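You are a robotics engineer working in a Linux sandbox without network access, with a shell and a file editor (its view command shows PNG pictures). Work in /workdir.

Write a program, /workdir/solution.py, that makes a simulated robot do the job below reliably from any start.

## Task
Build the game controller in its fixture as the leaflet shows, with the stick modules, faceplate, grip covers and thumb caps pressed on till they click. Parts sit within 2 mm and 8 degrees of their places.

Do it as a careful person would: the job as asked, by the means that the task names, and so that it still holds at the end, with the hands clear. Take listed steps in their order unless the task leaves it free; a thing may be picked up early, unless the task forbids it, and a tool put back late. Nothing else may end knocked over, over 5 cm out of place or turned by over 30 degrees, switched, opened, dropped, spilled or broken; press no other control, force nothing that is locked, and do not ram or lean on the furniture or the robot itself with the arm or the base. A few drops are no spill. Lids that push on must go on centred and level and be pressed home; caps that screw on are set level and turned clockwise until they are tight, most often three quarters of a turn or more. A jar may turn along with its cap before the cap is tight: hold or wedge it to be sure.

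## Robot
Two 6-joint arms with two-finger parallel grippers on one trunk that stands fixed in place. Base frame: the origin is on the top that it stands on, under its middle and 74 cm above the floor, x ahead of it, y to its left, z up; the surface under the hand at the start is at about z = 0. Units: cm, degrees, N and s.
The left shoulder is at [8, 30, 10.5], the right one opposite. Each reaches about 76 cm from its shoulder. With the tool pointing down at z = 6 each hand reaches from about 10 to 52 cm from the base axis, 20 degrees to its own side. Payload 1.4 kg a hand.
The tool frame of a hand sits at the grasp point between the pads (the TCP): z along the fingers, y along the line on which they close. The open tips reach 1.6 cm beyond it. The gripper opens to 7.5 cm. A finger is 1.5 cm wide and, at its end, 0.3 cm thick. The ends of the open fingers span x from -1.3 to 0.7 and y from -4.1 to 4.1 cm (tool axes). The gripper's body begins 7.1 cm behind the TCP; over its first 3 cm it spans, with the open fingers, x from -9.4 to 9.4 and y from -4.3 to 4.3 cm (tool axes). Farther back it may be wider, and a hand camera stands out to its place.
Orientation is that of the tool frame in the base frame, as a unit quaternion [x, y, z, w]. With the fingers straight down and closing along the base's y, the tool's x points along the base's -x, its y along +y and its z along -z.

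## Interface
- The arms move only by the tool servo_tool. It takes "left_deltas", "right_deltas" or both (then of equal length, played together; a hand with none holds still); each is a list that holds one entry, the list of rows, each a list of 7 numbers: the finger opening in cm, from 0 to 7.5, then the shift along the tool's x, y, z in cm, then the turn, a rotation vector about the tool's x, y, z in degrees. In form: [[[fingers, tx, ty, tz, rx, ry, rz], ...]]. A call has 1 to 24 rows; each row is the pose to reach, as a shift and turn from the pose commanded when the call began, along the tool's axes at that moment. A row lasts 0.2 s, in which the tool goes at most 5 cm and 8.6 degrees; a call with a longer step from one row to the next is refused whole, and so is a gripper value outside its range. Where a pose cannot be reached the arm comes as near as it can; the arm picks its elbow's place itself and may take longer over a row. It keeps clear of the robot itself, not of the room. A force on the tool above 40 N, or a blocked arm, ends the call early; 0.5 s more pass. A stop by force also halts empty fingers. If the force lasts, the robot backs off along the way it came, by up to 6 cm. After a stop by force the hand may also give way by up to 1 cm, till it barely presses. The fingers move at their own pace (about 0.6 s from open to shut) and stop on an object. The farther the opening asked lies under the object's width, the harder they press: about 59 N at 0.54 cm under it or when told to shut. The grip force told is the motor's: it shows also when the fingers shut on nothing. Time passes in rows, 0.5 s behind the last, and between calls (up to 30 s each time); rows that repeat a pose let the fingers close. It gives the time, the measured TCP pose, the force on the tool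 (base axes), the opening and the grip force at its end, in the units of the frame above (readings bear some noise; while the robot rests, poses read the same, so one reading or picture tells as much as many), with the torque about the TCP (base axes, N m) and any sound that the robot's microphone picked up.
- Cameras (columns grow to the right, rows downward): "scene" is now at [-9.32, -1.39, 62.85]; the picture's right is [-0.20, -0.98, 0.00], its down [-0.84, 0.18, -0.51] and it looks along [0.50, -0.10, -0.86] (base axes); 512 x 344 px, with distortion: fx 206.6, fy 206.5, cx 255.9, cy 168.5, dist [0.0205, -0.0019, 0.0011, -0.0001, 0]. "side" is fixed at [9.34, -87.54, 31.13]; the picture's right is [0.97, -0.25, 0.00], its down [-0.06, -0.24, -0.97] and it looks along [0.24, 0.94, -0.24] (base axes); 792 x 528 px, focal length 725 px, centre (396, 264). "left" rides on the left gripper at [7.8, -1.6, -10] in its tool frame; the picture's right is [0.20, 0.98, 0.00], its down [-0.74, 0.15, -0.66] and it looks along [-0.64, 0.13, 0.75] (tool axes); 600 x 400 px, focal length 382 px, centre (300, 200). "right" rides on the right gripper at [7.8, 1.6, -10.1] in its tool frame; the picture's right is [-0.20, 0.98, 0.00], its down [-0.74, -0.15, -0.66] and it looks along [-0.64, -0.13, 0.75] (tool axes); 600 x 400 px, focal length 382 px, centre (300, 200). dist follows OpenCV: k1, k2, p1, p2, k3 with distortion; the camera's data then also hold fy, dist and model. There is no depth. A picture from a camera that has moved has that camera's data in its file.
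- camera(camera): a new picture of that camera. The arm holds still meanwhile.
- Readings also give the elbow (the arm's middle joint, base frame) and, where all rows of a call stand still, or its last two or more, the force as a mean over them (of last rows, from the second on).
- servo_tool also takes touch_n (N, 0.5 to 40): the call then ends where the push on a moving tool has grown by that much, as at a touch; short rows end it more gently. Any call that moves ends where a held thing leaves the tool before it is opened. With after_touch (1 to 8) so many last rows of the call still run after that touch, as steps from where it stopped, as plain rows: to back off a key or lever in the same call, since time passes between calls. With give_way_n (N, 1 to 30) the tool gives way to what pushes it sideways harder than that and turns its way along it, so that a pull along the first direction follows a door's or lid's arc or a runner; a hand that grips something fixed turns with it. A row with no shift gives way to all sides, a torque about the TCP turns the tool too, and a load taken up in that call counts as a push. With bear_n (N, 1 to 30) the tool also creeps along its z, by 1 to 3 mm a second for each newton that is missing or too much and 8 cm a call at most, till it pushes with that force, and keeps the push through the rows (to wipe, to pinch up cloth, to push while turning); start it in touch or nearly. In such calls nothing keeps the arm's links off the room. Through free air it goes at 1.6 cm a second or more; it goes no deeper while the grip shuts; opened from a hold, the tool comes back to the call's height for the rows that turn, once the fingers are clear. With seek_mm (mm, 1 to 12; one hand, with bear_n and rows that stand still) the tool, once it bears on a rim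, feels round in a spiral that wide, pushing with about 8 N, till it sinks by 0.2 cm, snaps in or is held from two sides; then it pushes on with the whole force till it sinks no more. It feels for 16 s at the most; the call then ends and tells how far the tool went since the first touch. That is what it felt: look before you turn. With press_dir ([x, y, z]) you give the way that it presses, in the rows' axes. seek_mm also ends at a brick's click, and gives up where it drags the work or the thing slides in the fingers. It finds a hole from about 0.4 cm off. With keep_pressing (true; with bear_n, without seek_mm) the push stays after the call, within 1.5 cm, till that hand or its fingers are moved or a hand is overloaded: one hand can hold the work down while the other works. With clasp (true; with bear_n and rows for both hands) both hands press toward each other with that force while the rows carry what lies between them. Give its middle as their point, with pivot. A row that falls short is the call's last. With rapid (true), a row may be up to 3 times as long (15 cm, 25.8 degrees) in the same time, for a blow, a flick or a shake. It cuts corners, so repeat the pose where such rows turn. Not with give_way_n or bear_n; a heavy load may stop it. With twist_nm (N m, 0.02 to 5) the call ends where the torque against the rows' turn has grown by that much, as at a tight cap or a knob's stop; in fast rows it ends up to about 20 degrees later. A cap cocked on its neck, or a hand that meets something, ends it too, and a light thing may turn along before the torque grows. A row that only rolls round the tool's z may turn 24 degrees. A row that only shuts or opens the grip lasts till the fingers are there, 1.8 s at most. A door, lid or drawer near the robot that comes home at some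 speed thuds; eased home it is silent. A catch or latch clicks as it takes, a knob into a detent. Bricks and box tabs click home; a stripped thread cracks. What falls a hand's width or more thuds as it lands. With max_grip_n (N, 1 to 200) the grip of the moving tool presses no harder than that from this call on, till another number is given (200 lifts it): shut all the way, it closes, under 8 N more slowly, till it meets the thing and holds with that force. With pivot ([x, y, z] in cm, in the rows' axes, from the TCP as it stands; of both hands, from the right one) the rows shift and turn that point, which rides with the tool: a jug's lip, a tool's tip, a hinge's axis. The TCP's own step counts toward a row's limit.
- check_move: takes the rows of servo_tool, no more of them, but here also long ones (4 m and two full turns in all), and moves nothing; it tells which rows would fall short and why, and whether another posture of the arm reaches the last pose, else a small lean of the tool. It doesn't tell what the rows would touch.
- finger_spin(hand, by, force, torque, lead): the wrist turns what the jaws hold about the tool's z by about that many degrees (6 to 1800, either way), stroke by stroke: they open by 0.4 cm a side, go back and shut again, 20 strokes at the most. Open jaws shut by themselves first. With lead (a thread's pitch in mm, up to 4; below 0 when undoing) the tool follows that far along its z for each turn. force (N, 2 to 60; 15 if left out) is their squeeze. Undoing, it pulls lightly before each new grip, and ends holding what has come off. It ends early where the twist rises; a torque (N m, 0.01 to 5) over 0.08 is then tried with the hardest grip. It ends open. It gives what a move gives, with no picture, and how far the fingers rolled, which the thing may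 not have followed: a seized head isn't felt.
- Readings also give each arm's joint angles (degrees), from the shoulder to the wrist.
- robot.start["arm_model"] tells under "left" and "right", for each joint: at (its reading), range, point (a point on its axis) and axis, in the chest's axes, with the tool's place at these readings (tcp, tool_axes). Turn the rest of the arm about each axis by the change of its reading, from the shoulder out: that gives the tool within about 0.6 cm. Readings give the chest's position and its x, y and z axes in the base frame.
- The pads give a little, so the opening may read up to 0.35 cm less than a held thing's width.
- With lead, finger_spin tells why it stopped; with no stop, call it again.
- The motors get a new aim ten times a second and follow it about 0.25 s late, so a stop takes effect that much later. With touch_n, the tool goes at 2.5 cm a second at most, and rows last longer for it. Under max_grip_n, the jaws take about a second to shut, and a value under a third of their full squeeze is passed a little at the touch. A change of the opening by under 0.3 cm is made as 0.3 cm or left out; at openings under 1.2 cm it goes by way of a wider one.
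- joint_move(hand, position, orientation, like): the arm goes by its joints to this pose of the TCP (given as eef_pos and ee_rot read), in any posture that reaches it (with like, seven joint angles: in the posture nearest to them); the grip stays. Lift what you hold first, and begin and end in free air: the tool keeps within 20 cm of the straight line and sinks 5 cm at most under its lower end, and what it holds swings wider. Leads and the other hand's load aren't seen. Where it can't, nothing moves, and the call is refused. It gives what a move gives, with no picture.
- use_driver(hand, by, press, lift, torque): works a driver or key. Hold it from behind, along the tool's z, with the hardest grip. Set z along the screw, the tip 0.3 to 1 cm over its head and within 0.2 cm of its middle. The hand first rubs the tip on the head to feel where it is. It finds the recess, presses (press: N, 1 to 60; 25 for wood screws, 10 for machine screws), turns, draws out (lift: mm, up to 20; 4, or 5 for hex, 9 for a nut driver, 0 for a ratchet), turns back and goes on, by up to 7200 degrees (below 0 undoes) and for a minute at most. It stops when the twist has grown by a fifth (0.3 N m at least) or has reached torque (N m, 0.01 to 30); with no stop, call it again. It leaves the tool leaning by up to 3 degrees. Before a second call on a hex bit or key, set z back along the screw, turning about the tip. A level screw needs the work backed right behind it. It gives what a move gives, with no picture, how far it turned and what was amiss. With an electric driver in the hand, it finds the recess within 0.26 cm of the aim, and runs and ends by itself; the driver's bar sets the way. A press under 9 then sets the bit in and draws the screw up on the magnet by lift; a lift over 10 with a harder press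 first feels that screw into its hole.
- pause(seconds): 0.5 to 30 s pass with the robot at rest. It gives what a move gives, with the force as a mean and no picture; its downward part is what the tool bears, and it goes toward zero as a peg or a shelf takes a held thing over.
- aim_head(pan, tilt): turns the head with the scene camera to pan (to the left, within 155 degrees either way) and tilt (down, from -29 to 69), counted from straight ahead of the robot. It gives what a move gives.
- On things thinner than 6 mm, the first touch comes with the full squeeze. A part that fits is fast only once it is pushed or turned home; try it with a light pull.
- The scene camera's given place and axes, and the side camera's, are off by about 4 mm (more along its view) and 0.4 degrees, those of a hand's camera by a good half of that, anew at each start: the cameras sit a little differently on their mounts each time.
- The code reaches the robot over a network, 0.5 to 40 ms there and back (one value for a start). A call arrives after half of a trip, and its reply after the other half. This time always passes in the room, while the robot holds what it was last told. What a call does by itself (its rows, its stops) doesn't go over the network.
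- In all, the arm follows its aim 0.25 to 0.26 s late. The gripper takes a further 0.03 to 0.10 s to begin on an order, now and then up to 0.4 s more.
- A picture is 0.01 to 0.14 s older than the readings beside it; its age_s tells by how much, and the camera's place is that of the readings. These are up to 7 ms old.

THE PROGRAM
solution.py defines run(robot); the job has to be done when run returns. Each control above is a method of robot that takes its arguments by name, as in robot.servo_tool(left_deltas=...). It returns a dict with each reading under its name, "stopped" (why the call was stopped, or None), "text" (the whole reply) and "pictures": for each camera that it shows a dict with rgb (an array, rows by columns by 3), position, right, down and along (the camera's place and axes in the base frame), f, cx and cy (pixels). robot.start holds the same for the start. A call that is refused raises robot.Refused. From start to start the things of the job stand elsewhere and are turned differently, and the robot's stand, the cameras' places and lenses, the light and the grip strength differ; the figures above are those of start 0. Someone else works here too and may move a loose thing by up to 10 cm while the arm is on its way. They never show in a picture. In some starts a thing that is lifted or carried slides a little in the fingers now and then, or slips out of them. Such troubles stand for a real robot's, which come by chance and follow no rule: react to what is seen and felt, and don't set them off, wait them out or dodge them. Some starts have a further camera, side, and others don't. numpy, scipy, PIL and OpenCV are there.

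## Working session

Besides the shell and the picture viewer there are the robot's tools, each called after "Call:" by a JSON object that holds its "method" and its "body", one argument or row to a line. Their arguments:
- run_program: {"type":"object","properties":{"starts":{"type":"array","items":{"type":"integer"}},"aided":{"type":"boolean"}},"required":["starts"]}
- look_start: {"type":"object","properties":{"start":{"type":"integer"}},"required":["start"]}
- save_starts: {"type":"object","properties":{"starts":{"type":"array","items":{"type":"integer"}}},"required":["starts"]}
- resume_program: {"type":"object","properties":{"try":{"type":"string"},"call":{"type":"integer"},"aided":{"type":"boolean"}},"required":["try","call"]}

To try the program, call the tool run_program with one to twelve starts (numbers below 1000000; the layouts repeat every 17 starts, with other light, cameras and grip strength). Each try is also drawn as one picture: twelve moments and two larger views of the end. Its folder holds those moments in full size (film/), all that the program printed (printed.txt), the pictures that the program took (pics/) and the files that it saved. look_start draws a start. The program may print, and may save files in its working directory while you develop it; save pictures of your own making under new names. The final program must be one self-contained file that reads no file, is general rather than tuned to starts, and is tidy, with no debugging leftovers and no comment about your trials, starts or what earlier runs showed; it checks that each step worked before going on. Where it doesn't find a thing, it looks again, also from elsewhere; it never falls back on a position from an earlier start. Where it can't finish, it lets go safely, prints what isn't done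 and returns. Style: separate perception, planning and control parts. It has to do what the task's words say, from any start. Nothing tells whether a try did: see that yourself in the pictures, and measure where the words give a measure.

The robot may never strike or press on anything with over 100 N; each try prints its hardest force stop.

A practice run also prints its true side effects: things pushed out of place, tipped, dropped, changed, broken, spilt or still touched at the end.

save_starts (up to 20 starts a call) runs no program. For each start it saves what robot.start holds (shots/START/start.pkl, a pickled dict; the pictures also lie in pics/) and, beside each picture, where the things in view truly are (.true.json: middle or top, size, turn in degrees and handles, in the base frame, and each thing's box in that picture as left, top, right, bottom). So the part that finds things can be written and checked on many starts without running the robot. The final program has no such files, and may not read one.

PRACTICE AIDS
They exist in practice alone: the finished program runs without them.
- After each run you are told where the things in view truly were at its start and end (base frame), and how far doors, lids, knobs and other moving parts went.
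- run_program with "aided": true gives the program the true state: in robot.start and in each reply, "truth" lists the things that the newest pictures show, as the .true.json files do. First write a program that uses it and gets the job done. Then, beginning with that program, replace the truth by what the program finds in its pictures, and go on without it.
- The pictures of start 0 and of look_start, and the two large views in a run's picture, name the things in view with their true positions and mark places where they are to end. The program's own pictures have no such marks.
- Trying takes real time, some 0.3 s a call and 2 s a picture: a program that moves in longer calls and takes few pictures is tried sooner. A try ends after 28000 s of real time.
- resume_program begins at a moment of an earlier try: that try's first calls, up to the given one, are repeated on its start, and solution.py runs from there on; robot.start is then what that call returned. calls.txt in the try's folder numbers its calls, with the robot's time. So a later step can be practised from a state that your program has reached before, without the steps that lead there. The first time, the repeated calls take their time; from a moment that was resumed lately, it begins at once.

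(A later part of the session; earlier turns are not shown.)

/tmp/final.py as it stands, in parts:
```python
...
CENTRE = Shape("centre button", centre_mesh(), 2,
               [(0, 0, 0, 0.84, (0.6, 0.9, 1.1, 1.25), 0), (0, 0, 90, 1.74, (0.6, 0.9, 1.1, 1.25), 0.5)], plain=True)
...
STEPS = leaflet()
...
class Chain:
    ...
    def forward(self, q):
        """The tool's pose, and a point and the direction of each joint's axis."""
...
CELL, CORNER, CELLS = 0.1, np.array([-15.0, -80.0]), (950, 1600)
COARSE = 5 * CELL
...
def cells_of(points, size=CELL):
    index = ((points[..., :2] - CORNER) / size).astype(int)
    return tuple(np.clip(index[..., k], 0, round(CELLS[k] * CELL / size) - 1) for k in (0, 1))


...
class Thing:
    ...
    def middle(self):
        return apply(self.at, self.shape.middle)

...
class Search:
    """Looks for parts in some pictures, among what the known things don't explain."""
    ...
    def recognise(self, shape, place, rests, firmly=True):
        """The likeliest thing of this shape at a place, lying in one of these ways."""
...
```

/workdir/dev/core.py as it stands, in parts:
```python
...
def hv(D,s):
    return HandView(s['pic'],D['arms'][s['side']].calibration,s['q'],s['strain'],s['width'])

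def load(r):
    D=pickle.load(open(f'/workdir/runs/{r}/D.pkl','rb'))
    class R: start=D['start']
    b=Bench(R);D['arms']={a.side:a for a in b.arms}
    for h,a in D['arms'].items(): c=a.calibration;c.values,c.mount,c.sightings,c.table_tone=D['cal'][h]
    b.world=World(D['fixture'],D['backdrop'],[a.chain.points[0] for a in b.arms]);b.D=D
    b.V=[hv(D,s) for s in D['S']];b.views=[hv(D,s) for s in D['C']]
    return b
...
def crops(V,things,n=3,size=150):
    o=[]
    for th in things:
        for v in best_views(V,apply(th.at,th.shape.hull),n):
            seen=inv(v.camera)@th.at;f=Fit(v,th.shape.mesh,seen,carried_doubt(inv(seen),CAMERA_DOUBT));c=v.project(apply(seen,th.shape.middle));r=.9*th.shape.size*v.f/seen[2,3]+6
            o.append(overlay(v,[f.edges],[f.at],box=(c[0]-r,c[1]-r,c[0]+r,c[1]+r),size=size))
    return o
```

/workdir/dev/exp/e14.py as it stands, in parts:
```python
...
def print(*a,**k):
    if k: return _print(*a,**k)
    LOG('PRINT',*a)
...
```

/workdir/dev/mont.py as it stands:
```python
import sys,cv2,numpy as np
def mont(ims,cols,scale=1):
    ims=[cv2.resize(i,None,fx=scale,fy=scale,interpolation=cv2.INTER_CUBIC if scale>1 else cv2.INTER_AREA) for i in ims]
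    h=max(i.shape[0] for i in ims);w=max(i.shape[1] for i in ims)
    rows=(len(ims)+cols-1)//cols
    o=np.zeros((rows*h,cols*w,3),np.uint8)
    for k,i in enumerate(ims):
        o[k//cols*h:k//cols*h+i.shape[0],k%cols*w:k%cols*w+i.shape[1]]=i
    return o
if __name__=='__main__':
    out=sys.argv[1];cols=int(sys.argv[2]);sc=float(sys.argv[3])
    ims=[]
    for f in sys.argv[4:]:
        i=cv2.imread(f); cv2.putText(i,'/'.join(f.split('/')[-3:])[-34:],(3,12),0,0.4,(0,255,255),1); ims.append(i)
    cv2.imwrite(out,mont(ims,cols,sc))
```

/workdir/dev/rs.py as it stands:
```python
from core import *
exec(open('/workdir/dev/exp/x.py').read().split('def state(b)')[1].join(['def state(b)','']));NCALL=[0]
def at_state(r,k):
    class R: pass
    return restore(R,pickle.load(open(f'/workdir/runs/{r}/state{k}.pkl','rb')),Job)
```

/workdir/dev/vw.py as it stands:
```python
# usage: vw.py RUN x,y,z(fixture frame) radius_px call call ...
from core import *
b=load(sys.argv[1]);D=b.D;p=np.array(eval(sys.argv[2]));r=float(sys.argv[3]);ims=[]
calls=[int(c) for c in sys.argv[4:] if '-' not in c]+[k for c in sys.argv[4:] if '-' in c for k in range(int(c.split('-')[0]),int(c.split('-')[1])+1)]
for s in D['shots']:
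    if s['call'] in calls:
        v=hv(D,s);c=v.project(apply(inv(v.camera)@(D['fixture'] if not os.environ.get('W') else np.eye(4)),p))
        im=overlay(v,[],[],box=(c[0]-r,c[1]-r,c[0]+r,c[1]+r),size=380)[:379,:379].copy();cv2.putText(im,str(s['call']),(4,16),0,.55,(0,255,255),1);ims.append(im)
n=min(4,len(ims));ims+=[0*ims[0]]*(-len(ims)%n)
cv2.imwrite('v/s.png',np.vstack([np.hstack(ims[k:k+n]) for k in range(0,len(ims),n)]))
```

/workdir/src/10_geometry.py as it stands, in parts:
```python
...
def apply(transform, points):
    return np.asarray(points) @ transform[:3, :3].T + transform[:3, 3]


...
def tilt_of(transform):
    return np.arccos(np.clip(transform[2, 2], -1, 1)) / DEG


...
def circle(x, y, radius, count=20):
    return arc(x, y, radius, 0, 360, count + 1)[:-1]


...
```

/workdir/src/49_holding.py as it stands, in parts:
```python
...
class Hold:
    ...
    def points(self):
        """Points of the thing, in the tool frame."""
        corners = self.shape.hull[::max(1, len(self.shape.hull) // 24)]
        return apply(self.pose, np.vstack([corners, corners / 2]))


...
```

```bash
cd /workdir; grep -h " grip .* 1.77 " runs/0[2-4]*/log.txt | awk '{print $3,$5}' | sort | tr '\n' ';'; echo; grep -l " grip [01]\.[0-9]* 1.77 [0-9][0-9]\." runs/0*/log.txt; sed -n '860,866p;1270,1277p' runs/040_start79/calls.txt | cut -c1-300; cd dev; cat > _a.py <<'E'
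from core import *
D=pickle.load(open('/workdir/runs/040_start79/D.pkl','rb'))
for s in D['sends']:
    if 860<=s['call']<=863 or 1196<=s['call']<=1204: print(s['call'],s['kind'],s['n'],s['q0'],s['aims'][-1],s['q1'])
E
python3 _a.py
```

```text
0.88 29.3;0.97 18.4;0.97 19.1;1.39 3.9;1.4 3.2;1.4 3.5;1.41 3.8;1.43 2.5;1.43 3.0;1.43 3.4;1.43 3.6;1.43 3.6;1.46 2.5;1.46 3.0;1.49 3.2;1.51 2.2;1.54 1.8;1.55 1.5;1.55 2.0;1.56 1.3;1.56 1.4;1.56 1.5;1.56 1.6;1.56 1.7;1.57 0.9;1.57 1.1;1.57 1.4;1.57 1.6;1.57 1.8;1.57 1.9;1.57 1.9;1.57 1.9;1.57 2.0;1.58 0.8;1.58 1.1;1.58 1.1;1.58 1.2;1.58 1.3;1.58 1.3;1.58 1.5;1.58 1.6;1.58 1.6;1.58 1.7;1.58 1.8;1.58 1.9;1.58 33.4;1.59 0.9;1.59 1.1;1.6 0.7;1.6 0.9;1.6 1.0;1.6 1.2;1.6 1.5;1.6 1.6;1.6 1.7;1.6 1.8;1.6 1.8;1.6 2.0;1.61 0.8;1.61 1.1;1.61 1.2;1.61 1.4;1.61 1.4;1.62 1.0;1.62 1.1;1.62 1.4;1.62 1.6;1.63 1.6;1.64 1.4;
runs/019_start20/log.txt
runs/020_start20/log.txt
runs/040_start79/log.txt
runs/040_start90/log.txt
860 1032.0 s servo_tool
861 1032.1 s check_move
862 1035.2 s servo_tool
863 1035.2 s camera
864 1036.1 s servo_tool
865 1037.0 s servo_tool
866 1037.7 s check_move
1270 1456.8 s camera
1271 1457.8 s servo_tool
1272 1458.7 s servo_tool
1273 1459.6 s servo_tool
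1274 1460.7 s servo_tool
1275 1460.7 s camera
1276 1461.4 s servo_tool
1277 1463.5 s servo_tool
860 set_fingers 1 [ -5.898   2.735 122.008  79.588  74.167  74.727] [ -6.075   2.45  122.005  79.642  73.996  74.573] [ -5.881   2.719 121.999  79.575  74.195  74.7  ]
862 follow 24 [ -5.881   2.719 121.999  79.575  74.195  74.7  ] [ 55.723 -13.975 136.284  60.189  95.713 -48.882] [ 35.107  -8.791 131.525  66.99   88.083  -5.702]
1198 follow 31 [-39.804  -4.717 100.774  79.775  89.598  -0.107] [-2.736 40.939 61.581 67.545 97.995 55.595] [-2.588 41.102 61.586 67.781 97.9   55.433]
1201 follow 9 [-2.588 41.102 61.586 67.781 97.9   55.433] [-19.793  54.661  50.232  81.462  61.456  66.381] [-19.68   54.517  49.296  81.987  62.102  66.609]
1203 set_fingers 1 [-19.68   54.517  49.296  81.987  62.102  66.609] [-19.793  54.661  50.232  81.462  61.456  66.381] [-19.603  54.487  49.884  81.591  62.111  66.614]
```

View /workdir/runs/040_start79/film.png

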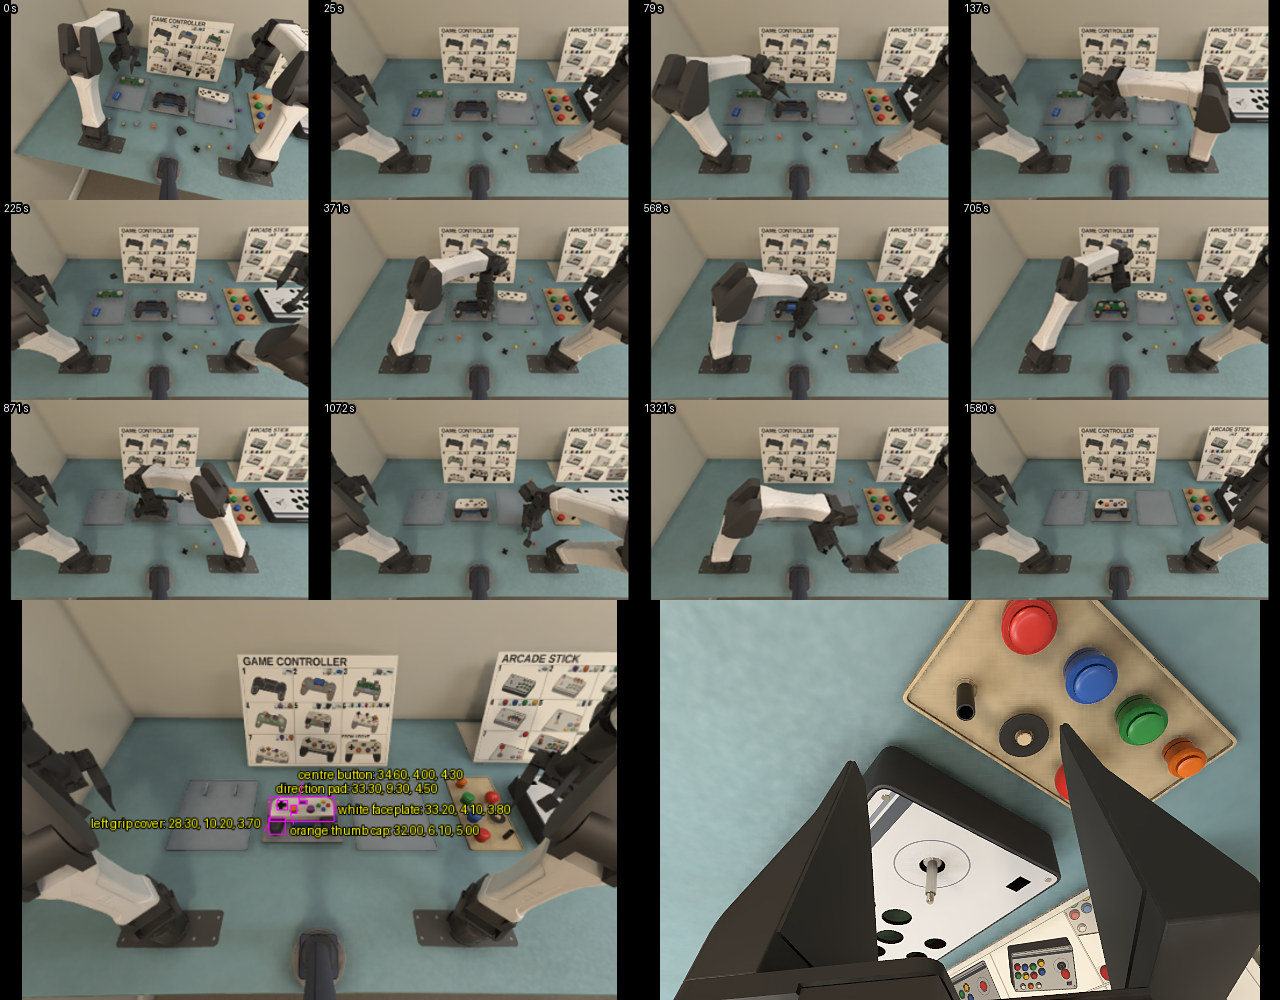

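```bash
cd /workdir/dev; cat > _a.py <<'E'
from core import *
import re
for f in sorted(glob.glob('/workdir/runs/0[2-4]*/log.txt')):
    L=[l for l in open(f) if 'out of reach, app' in l]
    if not L: continue
    d=os.path.dirname(f)
    try: D=pickle.load(open(d+'/D.pkl','rb'))
    except Exception: continue
    T={int(l.split()[0]):float(l.split()[1]) for l in open(d+'/calls.txt') if l[0].isdigit()}
    S={s['call']:s for s in D.get('sends',[])}
    for l in L:
        c=int(l.split()[0]);s=S.get(c)
        print(d[-12:],c,round(T[c]-T[c-1],1),s and (s['kind'],s['n'],np.abs(s['aims'][-1]-s['q1']).max().round(1)),l.split('can: ')[1][:150].strip())
E
python3 _a.py | head -70; grep -c "leant on" /workdir/runs/0[2-4]*/log.txt | grep -v ":0"
```

```text
/022_start20 824 3.6 None row 14 (row 14: the arm would meet the robot's body; short by 1.2 cm and 3.0 degrees)
/022_start20 827 1.0 None row 2 (row 2: the arm would meet the robot's body; short by 1.6 cm and 3.0 degrees)
/022_start20 830 1.2 None row 3 (row 3: the arm would meet the robot's body; short by 1.4 cm and 6.0 degrees)
/022_start20 833 1.2 None row 3 (row 3: the arm would meet the robot's body; short by 1.4 cm and 7.0 degrees)
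/022_start20 836 1.0 None row 2 (row 2: the arm would meet the robot's body; short by 0.9 cm and 2.0 degrees)
/022_start20 852 3.4 None row 14 (row 14: the arm would meet the robot's body; short by 1.3 cm and 3.0 degrees)
/022_start20 855 1.0 None row 2 (row 2: the arm would meet the robot's body; short by 1.5 cm and 3.0 degrees)
/022_start20 858 1.2 None row 3 (row 3: the arm would meet the robot's body; short by 1.3 cm and 7.0 degrees)
/022_start20 861 1.2 None row 3 (row 3: the arm would meet the robot's body; short by 1.4 cm and 7.0 degrees)
/022_start20 864 1.0 None row 2 (row 2: the arm would meet the robot's body; short by 1.0 cm and 2.0 degrees)
/022_start20 879 3.5 None row 14 (row 14: the arm would meet the robot's body; short by 1.3 cm and 3.0 degrees)
/022_start20 882 1.0 None row 2 (row 2: the arm would meet the robot's body; short by 1.6 cm and 3.0 degrees)
/022_start20 885 1.2 None row 3 (row 3: the arm would meet the robot's body; short by 1.4 cm and 7.0 degrees)
/022_start20 888 1.2 None row 3 (row 3: the arm would meet the robot's body; short by 1.5 cm and 8.0 degrees)
/022_start20 891 1.0 None row 2 (row 2: the arm would meet the robot's body; short by 0.8 cm and 2.0 degrees)
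/022_start20 906 3.4 None row 14 (row 14: the arm would meet the robot's body; short by 1.2 cm and 3.0 degrees)
/022_start20 909 1.0 None row 2 (row 2: the arm would meet the robot's body; short by 1.5 cm and 3.0 degrees)
/022_start20 912 1.2 None row 3 (row 3: the arm would meet the robot's body; short by 1.4 cm and 7.0 degrees)
/022_start20 915 1.2 None row 3 (row 3: the arm would meet the robot's body; short by 1.4 cm and 8.0 degrees)
/022_start20 918 1.0 None row 2 (row 2: the arm would meet the robot's body; short by 1.0 cm and 3.0 degrees)
/022_start21 830 2.0 None row 5 (row 5: the arm would meet the robot's body; short by 0.1 cm and 4.0 degrees)
/022_start21 1308 1.6 None row 3 (row 3: the arm would meet the robot's body; short by 0.1 cm and 4.0 degrees)
/022_start21 1315 4.6 None row 20 (row 20: the arm would meet the robot's body; short by 0.8 cm and 7.0 degrees)
/022_start21 1318 0.9 None row 2 (row 2: the arm would meet the robot's body; short by 0.9 cm and 0.0 degrees)
/024_start39 156 0.9 None row 2 (row 2: joint 4 at its end (1 is at the shoulder); short by 1.1 cm and 0.0 degrees)
/024_start39 163 0.7 None row 1 (row 1: joint 4 at its end (1 is at the shoulder); short by 0.6 cm and 0.0 degrees)
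/024_start39 170 0.8 None row 1 (row 1: joint 4 at its end (1 is at the shoulder); short by 0.7 cm and 0.0 degrees)
/024_start39 177 0.8 None row 1 (row 1: joint 4 at its end (1 is at the shoulder); short by 0.7 cm and 0.0 degrees)
/024_start39 184 0.7 None row 1 (row 1: joint 4 at its end (1 is at the shoulder); short by 0.7 cm and 0.0 degrees)
/024_start39 191 0.7 None row 1 (row 1: joint 4 at its end (1 is at the shoulder); short by 0.9 cm and 0.0 degrees)
/024_start39 198 0.7 None row 1 (row 1: joint 4 at its end (1 is at the shoulder); short by 0.7 cm and 0.0 degrees)
/024_start39 205 0.8 None row 1 (row 1: joint 4 at its end (1 is at the shoulder); short by 0.7 cm and 0.0 degrees)
/024_start39 212 0.8 None row 1 (row 1: joint 4 at its end (1 is at the shoulder); short by 0.8 cm and 0.0 degrees)
/024_start39 219 0.7 None row 1 (row 1: joint 4 at its end (1 is at the shoulder); short by 0.8 cm and 0.0 degrees)
/024_start39 226 0.7 None row 1 (row 1: joint 4 at its end (1 is at the shoulder); short by 0.7 cm and 0.0 degrees)
/024_start39 233 0.7 None row 1 (row 1: joint 4 at its end (1 is at the shoulder); short by 0.8 cm and 0.0 degrees)
/024_start39 240 0.7 None row 1 (row 1: joint 4 at its end (1 is at the shoulder); short by 0.8 cm and 0.0 degrees)
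/024_start39 247 0.7 None row 1 (row 1: joint 4 at its end (1 is at the shoulder); short by 0.7 cm and 0.0 degrees)
/024_start39 254 0.7 None row 1 (row 1: joint 4 at its end (1 is at the shoulder); short by 0.9 cm and 0.0 degrees)
/024_start39 261 0.7 None row 1 (row 1: joint 4 at its end (1 is at the shoulder); short by 0.7 cm and 0.0 degrees)
/025_start42 159 3.5 None row 15 (row 15: the arm would meet the robot's body; short by 0.6 cm and 1.0 degrees)
/025_start42 525 0.7 ('nudge', 2, 0.2) row 1 (row 1: the arm would meet the robot's body; short by 0.3 cm and 2.0 degrees)
/025_start42 1136 1.1 None row 3 (row 3: joint 4 at its end (1 is at the shoulder); short by 1.1 cm and 0.0 degrees)
/025_start42 1143 0.7 None row 1 (row 1: joint 4 at its end (1 is at the shoulder); short by 0.5 cm and 0.0 degrees)
/025_start42 1316 1.1 None row 3 (row 3: joint 4 at its end (1 is at the shoulder); short by 1.0 cm and 0.0 degrees)
/025_start42 1323 0.7 None row 1 (row 1: joint 4 at its end (1 is at the shoulder); short by 0.5 cm and 0.0 degrees)
/025_start42 1330 0.8 None row 1 (row 1: joint 4 at its end (1 is at the shoulder); short by 0.7 cm and 0.0 degrees)
/025_start42 1337 0.7 None row 1 (row 1: joint 4 at its end (1 is at the shoulder); short by 0.8 cm and 0.0 degrees)
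/025_start42 1344 0.7 None row 1 (row 1: joint 4 at its end (1 is at the shoulder); short by 0.7 cm and 0.0 degrees)
/025_start42 1351 0.7 None row 1 (row 1: joint 4 at its end (1 is at the shoulder); short by 0.7 cm and 0.0 degrees)
/025_start42 1358 0.7 None row 1 (row 1: joint 4 at its end (1 is at the shoulder); short by 0.7 cm and 0.0 degrees)
/025_start42 1365 0.7 None row 1 (row 1: joint 4 at its end (1 is at the shoulder); short by 0.7 cm and 0.0 degrees)
/025_start42 1372 0.7 None row 1 (row 1: joint 4 at its end (1 is at the shoulder); short by 0.8 cm and 0.0 degrees)
/025_start42 1379 0.7 None row 1 (row 1: joint 4 at its end (1 is at the shoulder); short by 0.7 cm and 0.0 degrees)
/025_start42 1386 0.7 None row 1 (row 1: joint 4 at its end (1 is at the shoulder); short by 0.8 cm and 0.0 degrees)
/025_start42 1393 0.7 None row 1 (row 1: joint 4 at its end (1 is at the shoulder); short by 0.8 cm and 0.0 degrees)
/025_start42 1400 0.7 None row 1 (row 1: joint 4 at its end (1 is at the shoulder); short by 0.9 cm and 0.0 degrees)
/025_start42 1407 0.7 None row 1 (row 1: joint 4 at its end (1 is at the shoulder); short by 0.8 cm and 0.0 degrees)
/025_start42 1414 0.7 None row 1 (row 1: joint 4 at its end (1 is at the shoulder); short by 0.8 cm and 0.0 degrees)
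/025_start42 1421 0.7 None row 1 (row 1: joint 4 at its end (1 is at the shoulder); short by 0.8 cm and 0.0 degrees)
/025_start42 1428 0.7 None row 1 (row 1: joint 4 at its end (1 is at the shoulder); short by 0.8 cm and 0.0 degrees)
/025_start42 1435 0.7 None row 1 (row 1: joint 4 at its end (1 is at the shoulder); short by 0.8 cm and 0.0 degrees)
/025_start42 1442 0.7 None row 1 (row 1: joint 4 at its end (1 is at the shoulder); short by 0.8 cm and 0.0 degrees)
/025_start42 1449 0.8 None row 1 (row 1: joint 4 at its end (1 is at the shoulder); short by 0.9 cm and 0.0 degrees)
/025_start42 1456 0.7 None row 1 (row 1: joint 4 at its end (1 is at the shoulder); short by 0.8 cm and 0.0 degrees)
/025_start42 1463 0.7 None row 1 (row 1: joint 4 at its end (1 is at the shoulder); short by 0.8 cm and 0.0 degrees)
/025_start42 1470 0.7 None row 1 (row 1: joint 4 at its end (1 is at the shoulder); short by 0.7 cm and 0.0 degrees)
/025_start42 1477 0.7 None row 1 (row 1: joint 4 at its end (1 is at the shoulder); short by 0.8 cm and 0.0 degrees)
/025_start42 1484 0.7 None row 1 (row 1: joint 4 at its end (1 is at the shoulder); short by 0.7 cm and 0.0 degrees)
/025_start42 1491 0.7 None row 1 (row 1: joint 4 at its end (1 is at the shoulder); short by 0.9 cm and 0.0 degrees)
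/workdir/runs/025_start36/log.txt:1
/workdir/runs/040_start79/log.txt:2Traceback (most recent call last):
  File "/workdir/dev/_a.py", line 13, in <module>
    print(d[-12:],c,round(T[c]-T[c-1],1),s and (s['kind'],s['n'],np.abs(s['aims'][-1]-s['q1']).max().round(1)),l.split('can: ')[1][:150].strip())
    ~~~~~^^^^^^^^^^^^^^^^^^^^^^^^^^^^^^^^^^^^^^^^^^^^^^^^^^^^^^^^^^^^^^^^^^^^^^^^^^^^^^^^^^^^^^^^^^^^^^^^^^^^^^^^^^^^^^^^^^^^^^^^^^^^^^^^^^^^^^^^
BrokenPipeError: [Errno 32] Broken pipe
```

```bash
cd /workdir/dev; cat > _b.py <<'E'
from rs import *
b=at_state('040_start79',17);arm=b.arms[1];w=b.world
q=np.array([-19.68,54.517,49.296,81.987,62.102,66.609])
tool,J,_=arm.chain.forward(q);print(J,tool[:3,3],arm.calibration.tool(q)[:3,3])
H=w.backdrop
im=cv2.applyColorMap(np.uint8(np.clip(H*6,0,255)),cv2.COLORMAP_JET);im=cv2.resize(im,None,fx=4,fy=4,interpolation=cv2.INTER_NEAREST)
for p in list(J)+[tool[:3,3]]:
    r,c=(p[:2]-CORNER)/COARSE*4;cv2.circle(im,(int(c),int(r)),4,(255,255,255),-1)
cv2.imwrite('v/s.png',im[::-1,::-1])
for x in range(44,72,2): print(x,H[cells_of(np.array([[x,y] for y in range(-30,-62,-2)],float),COARSE)].round(0))
E
python3 _b.py; ls /workdir/runs/040_start79/pics | head; rm _b.py
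```

```text
[[  5.99  -30.01    6.42 ]
 [  7.873 -30.685  10.51 ]
 [ 28.116 -37.927  25.837]
 [ 51.869 -46.42   25.815]
 [ 54.863 -47.491  18.055]
 [ 51.417 -44.508  15.347]] [ 52.131 -34.464   5.883] [ 53.449 -33.681   5.552]
44 [0. 0. 0. 0. 6. 6. 6. 6. 6. 6. 3. 0. 0. 5. 5. 5.]
46 [0. 0. 0. 0. 4. 4. 4. 4. 4. 5. 3. 0. 0. 0. 3. 3.]
48 [0. 0. 0. 0. 3. 3. 3. 3. 3. 3. 3. 0. 0. 0. 0. 3.]
50 [0. 0. 0. 0. 0. 0. 0. 0. 0. 0. 0. 0. 0. 0. 0. 0.]
52 [0. 0. 0. 0. 0. 0. 0. 0. 0. 0. 0. 0. 0. 0. 0. 0.]
54 [0. 0. 0. 0. 0. 0. 0. 0. 0. 0. 0. 0. 0. 0. 0. 0.]
56 [0. 0. 0. 0. 0. 0. 0. 0. 0. 3. 4. 4. 4. 4. 4. 4.]
58 [0. 0. 0. 0. 0. 0. 0. 0. 0. 7. 8. 8. 8. 8. 8. 8.]
60 [ 0.  0.  0.  0.  0.  0.  0.  0.  0. 11. 12. 12. 12. 12. 12. 12.]
62 [ 0.  0.  0.  0.  0.  0.  0.  0.  0. 15. 16. 16. 16. 16. 16. 60.]
64 [ 0.  0.  0.  0.  0.  0.  0.  0.  0. 19. 20. 20. 20. 20. 60. 60.]
66 [ 0.  0.  0.  0.  0.  0.  0.  0.  0. 23. 24. 24. 24. 60. 60. 60.]
68 [ 0.  0.  0.  0.  0.  0.  0.  0.  0. 27. 28. 60. 60. 60. 60. 60.]
70 [ 0.  0.  0.  0.  0.  0.  0.  0.  0. 31. 60. 60. 60. 60. 60. 60.]
000_left.json
000_left.png
000_right.json
000_right.png
000_scene.json
000_scene.png
000_side.json
000_side.png
007_scene.json
007_scene.png
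```

```bash
cd /workdir/dev; python3 _a.py | grep -E "/0(2[7-9]|[34].)_" | cut -c1-200 | head -40; grep -B8 -A3 "leant on" /workdir/runs/025_start36/log.txt | cut -c1-200; cd /workdir/runs/040_start79; ls pics | grep scene; python3 -c "
import cv2,numpy as np
a=cv2.imread('pics/000_side.png');b=cv2.imread('/workdir/start0/pics/000_side.png')
cv2.imwrite('/workdir/dev/v/s.png',np.hstack([a,b]))"
```

```text
/033_start53 511 1.3 None row 1 (row 1: the arm can't take that pose from this posture; short by 0.0 cm and 4.0 degrees)
/033_start67 410 0.9 None row 2 (row 2: joint 4 at its end (1 is at the shoulder); short by 1.1 cm and 0.0 degrees)
/033_start82 162 2.1 ('follow', 35, 3.0) row 8 (row 8: the arm would meet the robot's body; short by 0.5 cm and 0.0 degrees)
/037_start70 884 1.3 ('follow', 9, 5.4) row 4 (row 4: the arm would meet the other arm; short by 0.8 cm and 0.0 degrees)
/037_start84 1102 2.8 ('follow', 14, 0.8) row 11 (row 11: the arm would meet the robot's body; short by 0.4 cm and 1.0 degrees)
/037_start84 1107 0.8 ('follow', 7, 4.4) row 1 (row 1: the arm would meet the robot's body; short by 0.6 cm and 1.0 degrees)
/037_start84 1109 0.8 ('nudge', 2, 1.4) row 1 (row 1: the arm would meet the robot's body; short by 0.4 cm and 1.0 degrees)
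/037_start84 1110 0.7 ('nudge', 2, 1.4) row 1 (row 1: the arm would meet the robot's body; short by 1.4 cm and 1.0 degrees)
/037_start84 1111 0.8 ('nudge', 2, 1.4) row 1 (row 1: the arm would meet the robot's body; short by 1.5 cm and 1.0 degrees)
/037_start84 1112 0.7 ('nudge', 2, 1.4) row 1 (row 1: the arm would meet the robot's body; short by 1.5 cm and 2.0 degrees)
/037_start84 1113 0.8 ('nudge', 2, 1.4) row 1 (row 1: the arm would meet the robot's body; short by 1.6 cm and 2.0 degrees)
/037_start84 1114 0.7 ('nudge', 2, 1.4) row 1 (row 1: the arm would meet the robot's body; short by 1.7 cm and 2.0 degrees)
/040_start79 862 3.1 ('follow', 24, 43.2) row 13 (row 13: the arm would meet the robot's body; short by 0.1 cm and 3.0 degrees)
1103 inspect 0.26 [0.88 0.16 0.2 ] 99.2
1103 CHECK 0.25 0.72 [-0.    0.    0.01 -0.32 -0.01 -0.05]
1103 CHECK 0.25 0.84 [ 0.   -0.    0.14 -0.01 -0.02 -0.07]
1134 SEARCHED 25 [array([ 32.16, -21.03,   4.76])] []
1140 inspect 0.33 [-0.35 -0.34 -0.36] 43.4
1140 CHECK 0.35 0.61 [-0.02  0.   -0.41 -0.15 -1.72 -0.05]
1140 CHECK 0.21 0.44 [ 0.01  0.01 -0.02 -0.63  0.64  0.08]
1152 TROUBLE the left arm has no free way
1157   >> the left forearm leant on something, up to 9 N
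1179   >> right hand would fall short: row 18, 19, 20, 21, 22, 23, 24 (row 18: joint 6 at its end (1 is at the shoulder); short by 0.1 cm and 93.0 degrees; another posture of the arm reaches the last 
1179 would miss [18, 19, 20, 21, 22, 23, 24]
1179 TROUBLE the right arm has no free way
000_scene.json
000_scene.png
007_scene.json
007_scene.png
009_scene.json
009_scene.png
014_scene.json
014_scene.png
016_scene.json
016_scene.png
018_scene.json
018_scene.png
```

View /workdir/dev/v/s.png

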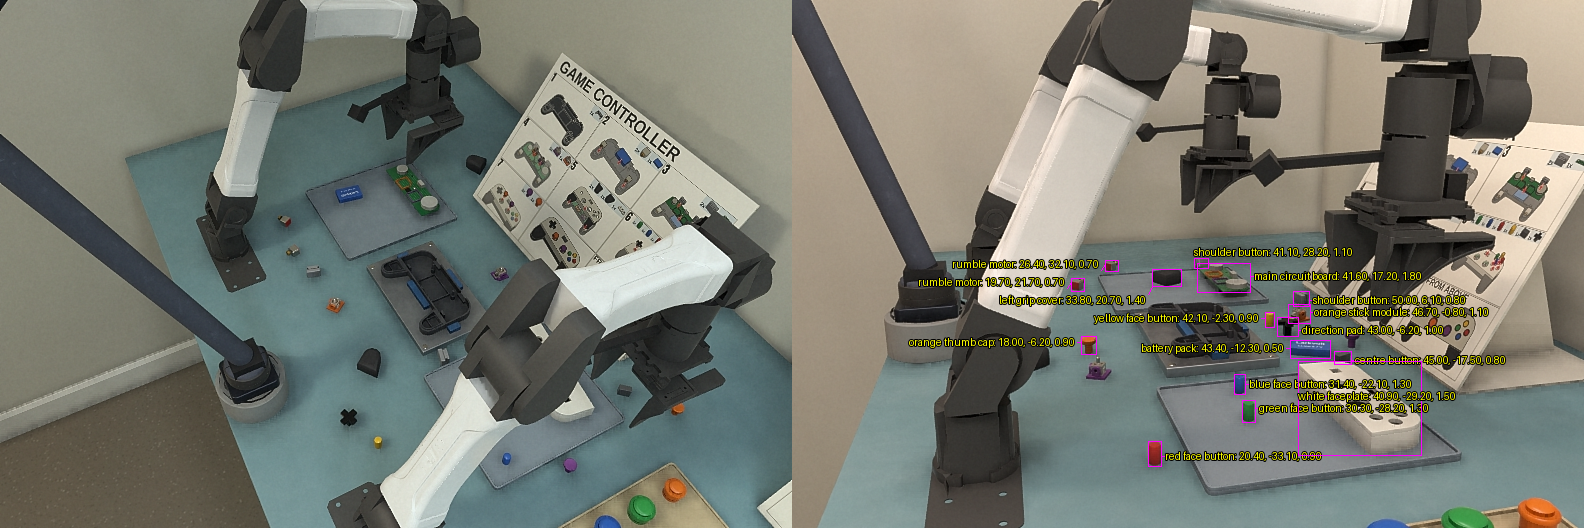

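```bash
cd /workdir/dev; W=1 python3 vw.py 040_start79 "34.59,-30.76,1.2" 70 1210 1266 1270 1275; cp v/s.png v/s1.png; W=1 python3 vw.py 040_start90 "43.3,-7.3,1.2" 70 1090 1094 1099 1126; python3 -c "
import cv2,numpy as np
cv2.imwrite('v/s.png',np.vstack([cv2.imread('v/s1.png'),cv2.imread('v/s.png')]))"; sed -n '/^1270 /,/^1275 /p' /workdir/runs/040_start79/log.txt;  sed -n '/^1094 /,/^1099 /p' /workdir/runs/040_start90/log.txt; sed -n 1094,1100p /workdir/runs/040_start90/calls.txt; ls /workdir/runs/040_start90 | head -5; ls /workdir/runs/040_start90 | tail -30
```

```text
1270 follow 0.75 [ 0.01 -0.02 -0.23 -0.04 -0.09  0.17]
1270 trim [ 0.2 -0.3 -3.3 -0.  -0.1  0.1]
1271 trim [ 0.7  0.7  1.2  0.  -0.4  0.1]
1272 trim [ 0.1 -1.4 -1.7 -0.2 -0.1  0.1]
1273 trim [ 0.6 -0.8 -0.   0.  -0.3 -0. ]
1273 trim [ 0.4 -0.5 -0.   0.  -0.3 -0. ]
1273 trim [ 0.2 -0.3 -0.   0.  -0.3 -0. ]
1274 grip 0.97 1.77 18.4
1275 hold 0.63 [-0.09 -0.05  0.02 -0.01 -0.34  0.01]
1094 follow 0.76 [ 0.1   0.    0.02 -0.03 -0.17 -0.67]
1094 trim [ 1.5  0.1  0.2 -0.  -0.1 -0.4]
1095 trim [-2.3 -0.3  0.4 -0.1  0.2 -0.2]
1096 trim [-1.   0.8  0.1 -0.1 -0.  -0.1]
1097 trim [ 0.1  0.1 -0.2 -0.2 -0.  -0.4]
1097 trim [ 0.   0.1 -0.1 -0.2 -0.  -0.4]
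1097 trim [ 0.   0.1 -0.1 -0.2 -0.  -0.4]
1098 grip 0.97 1.77 19.1
1099 hold 0.51 [-0.01  0.16  0.02  0.02 -0.18  0.09]
1094 1272.7 s camera
1095 1273.6 s servo_tool
1096 1274.5 s servo_tool
1097 1275.5 s servo_tool
1098 1276.6 s servo_tool
1099 1276.6 s camera
1100 1277.4 s servo_tool
D.pkl
calls.txt
film
film.png
fit_0187.jpg
fit_1132.jpg
fit_1137.jpg
fit_1142.jpg
fit_1144.jpg
fit_1149.jpg
fit_1153.jpg
fit_1157.jpg
log.txt
pics
printed.txt
solution.py
state0.pkl
state1.pkl
state10.pkl
state11.pkl
state12.pkl
state13.pkl
state14.pkl
state15.pkl
state16.pkl
state17.pkl
state18.pkl
state2.pkl
state3.pkl
state4.pkl
state5.pkl
state6.pkl
state7.pkl
state8.pkl
state9.pkl
```

View /workdir/dev/v/s.png

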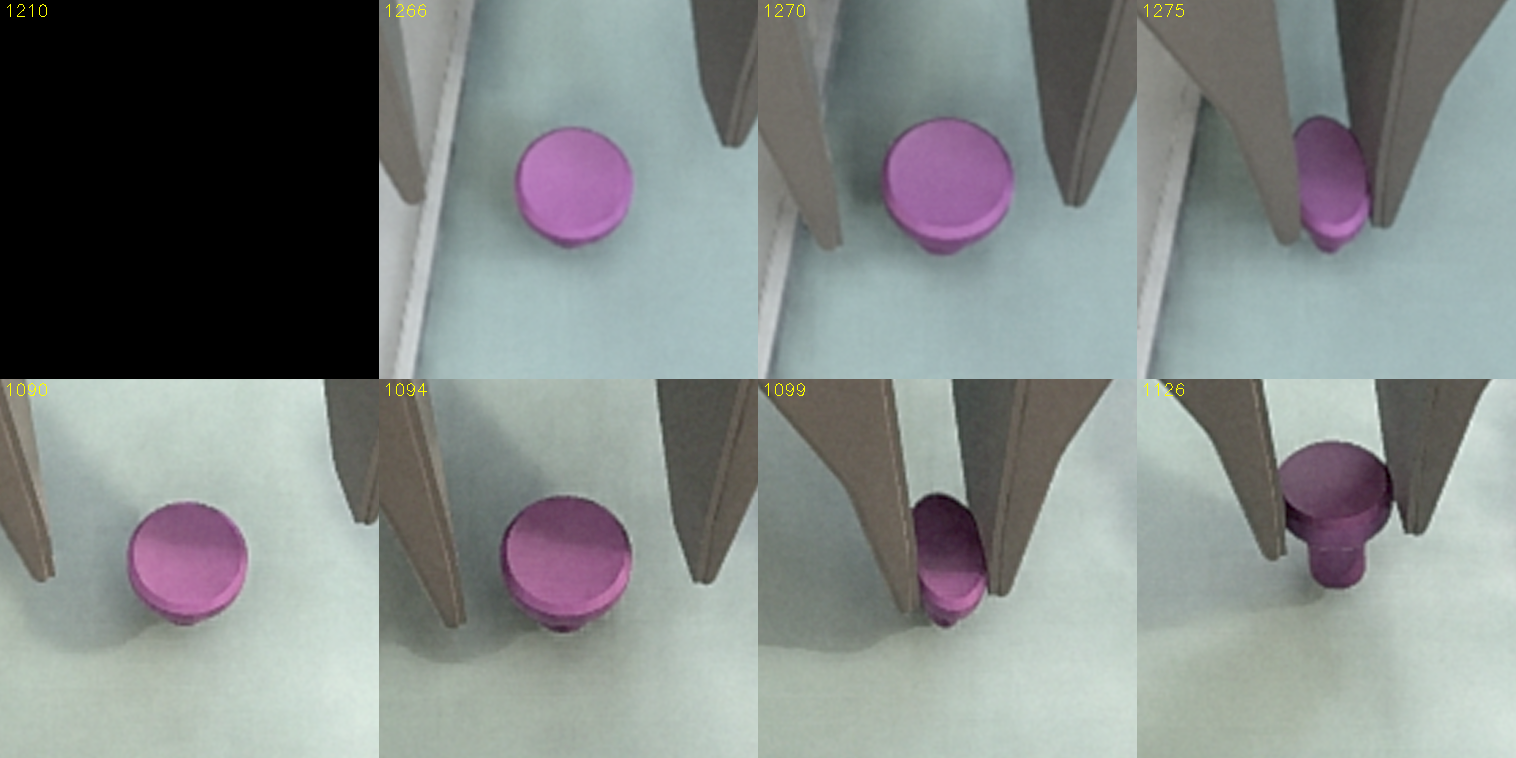

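```bash
cd /workdir/dev; cat mc_lying.py; cat > _a.py <<'E'
from rs import *
b=at_state('040_start101',15);arm=b.arms[1];c=arm.chain
print(c.points,c.axes,c.wrist,(c.points[4]-c.wrist)@c.axes[4])
for k in (0,5,10,14,15):
    b=at_state('040_start101',k)
    for t in b.world.loose:
        if t.shape is CENTRE: print(k,t.middle,tilt_of(t.at))
for s in {st.shape for st in STEPS}:
    print(s.name,s.middle.round(2),[(round(tilt_of(r)),round(apply(r,s.middle)[2],2)) for r in s.rests])
E
python3 _a.py
```

```text
from rs import *
np.set_printoptions(precision=2,suppress=True,linewidth=250)
from multiprocessing import Pool
def job(k):
    b=at_state('037_start78',k);st=STEPS[k];th=next(t for t in b.world.loose if t.shape is st.shape);b.tried=[]
    rng=np.random.default_rng(k);out=[]
    spots=free_spots(b.world.heights(th),st.shape,b.arms,3)
    for i,r in enumerate(st.shape.rests[1:]):
        res=[]
        for yaw in (10,130,250):
            th.at=flat(*spots[1],yaw)@r
            m=b.planner(th,st).best()
            if (m is None or m.cost>20) and not st.shape.round:
                m2=b.planner(th,st,True).best()
                if m2 and (m is None or m2.cost<m.cost): m=m2
            res.append('none' if m is None else '%.0f/w%.2f/%s'%(m.cost,m.grasp.widths*(-1 if m.grasp.loose else 1),'%.0f'%tilt_of(m.goal) if m.detour else 'seat'))
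        out.append(f'{st.shape.name} up={r[2,:3]} tilt {tilt_of(r):.0f} h={apply(r,st.shape.middle)[2]:.2f}: {res}')
    return '\n'.join(out)
if __name__=='__main__':
    with Pool(2) as p:
        for o in p.imap(job,[int(a) for a in sys.argv[1:]]): print(o,flush=True)
[[  5.99  -30.      6.39 ]
 [  7.99  -29.998  10.48 ]
 [ 19.311 -29.999  34.34 ]
 [ 44.442 -30.002  36.4  ]
 [ 48.322 -29.997  28.96 ]
 [ 44.332 -30.003  25.47 ]] [[ 0.    0.    1.  ]
 [ 0.    1.    0.  ]
 [ 0.    1.    0.  ]
 [ 0.    1.    0.  ]
 [-1.    0.    0.01]
 [-0.01 -0.   -1.  ]] [ 44.369 -30.003  29.001] -3.953341422673171
0 [ 17.216 -26.668   0.796] 0.04018607208175192
5 [ 17.216 -26.668   0.796] 0.04018607208175192
10 [ 17.216 -26.668   0.796] 0.04018607208175192
14 [ 17.216 -26.668   0.796] 0.04018607208175192
15 [ 17.216 -26.668   0.796] 0.04018607208175192
battery pack [ 0.   -0.    0.47] [(0, 0.47), (90, 1.5)]
purple thumb cap [-0.    0.    1.12] [(0, 1.12), (180, 0.57), (73, 0.75)]
faceplate [-0.08  0.16  1.5 ] [(0, 1.5), (180, 0.57)]
purple stick module [ 0.04 -0.01  0.6 ] [(0, 0.6), (110, 0.92), (97, 0.97), (126, 1.03), (99, 1.05), (108, 1.07), (117, 1.12), (133, 1.14), (117, 1.14), (117, 1.17), (180, 1.51)]
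left grip cover [0.18 0.11 0.9 ] [(0, 0.9), (180, 0.98), (90, 1.43), (90, 1.54), (90, 1.65), (90, 1.99), (90, 2.08)]
yellow face button [0.   0.   0.82] [(0, 0.82), (90, 0.53)]
rumble motor [-0.04 -0.    0.72] [(0, 0.72), (180, 0.68), (90, 0.78), (90, 0.8), (90, 0.8), (46, 0.95), (46, 0.95), (62, 1.03), (62, 1.03), (90, 1.3)]
right grip cover [ 0.18 -0.11  0.9 ] [(0, 0.9), (180, 0.98), (90, 1.43), (90, 1.54), (90, 1.65), (90, 1.99), (90, 2.08)]
orange stick module [ 0.04 -0.01  0.6 ] [(0, 0.6), (110, 0.92), (97, 0.97), (126, 1.03), (99, 1.05), (108, 1.07), (117, 1.12), (133, 1.14), (117, 1.14), (117, 1.17), (180, 1.51)]
centre button [ 0.   -0.    0.78] [(0, 0.78), (90, 0.42), (90, 0.87)]
blue face button [0.   0.   0.82] [(0, 0.82), (90, 0.53)]
direction pad [0.   0.   1.31] [(0, 1.31), (180, 0.62), (61, 1.02), (68, 1.05)]
shoulder button [ 0.25 -0.    0.79] [(0, 0.79), (90, 0.63), (90, 0.69), (90, 1.14), (90, 1.14)]
circuit board [ 0.24 -0.8   0.32] [(0, 0.32), (179, 0.65)]
red face button [0.   0.   0.82] [(0, 0.82), (90, 0.53)]
green face button [0.   0.   0.82] [(0, 0.82), (90, 0.53)]
orange thumb cap [-0.    0.    1.12] [(0, 1.12), (180, 0.57), (73, 0.75)]
```

```bash
cd /workdir/dev; cat > _a.py <<'E'
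from rs import *
b=at_state('040_start101',15);D=load('040_start101').D
V=[hv(D,s) for s in D['shots'] if 1028<s['call']<=1034]
th=next(t for t in b.world.loose if t.shape is CENTRE)
S=Search(b.world,V,th,th.middle,1.0);ims=[]
for r in CENTRE.rests:
    t=S.recognise(CENTRE,th.middle,[r]);print(t.score,t.middle,tilt_of(t.at));ims+=crops(V,[t],2,250)
cv2.imwrite('v/s.png',np.hstack([i[:249,:249] for i in ims]))
E
python3 _a.py; grep -h "inspect" /workdir/runs/0[34]*/log.txt | awk '{t=$NF; s=$3; if (t<10) u[int(s*20)]++; else l[int(s*20)]++} END{for(i=0;i<20;i++) print i/20,u[i]+0,l[i]+0}'
```

```text
0.5508681451629887 [ 17.073 -26.833   0.78 ] 0.029388012529675905
0.3904705630698082 [ 16.926 -26.532   0.425] 90.00086100609914
0.6975565088902396 [ 17.156 -26.708   0.893] 90.00152098156452
0 1 1
0.05 0 2
0.1 1 3
0.15 0 3
0.2 2 1
0.25 1 1
0.3 0 0
0.35 0 2
0.4 0 0
0.45 0 0
0.5 2 0
0.55 4 3
0.6 7 3
0.65 19 1
0.7 45 9
0.75 89 11
0.8 86 3
0.85 85 0
0.9 53 0
0.95 4 0
```

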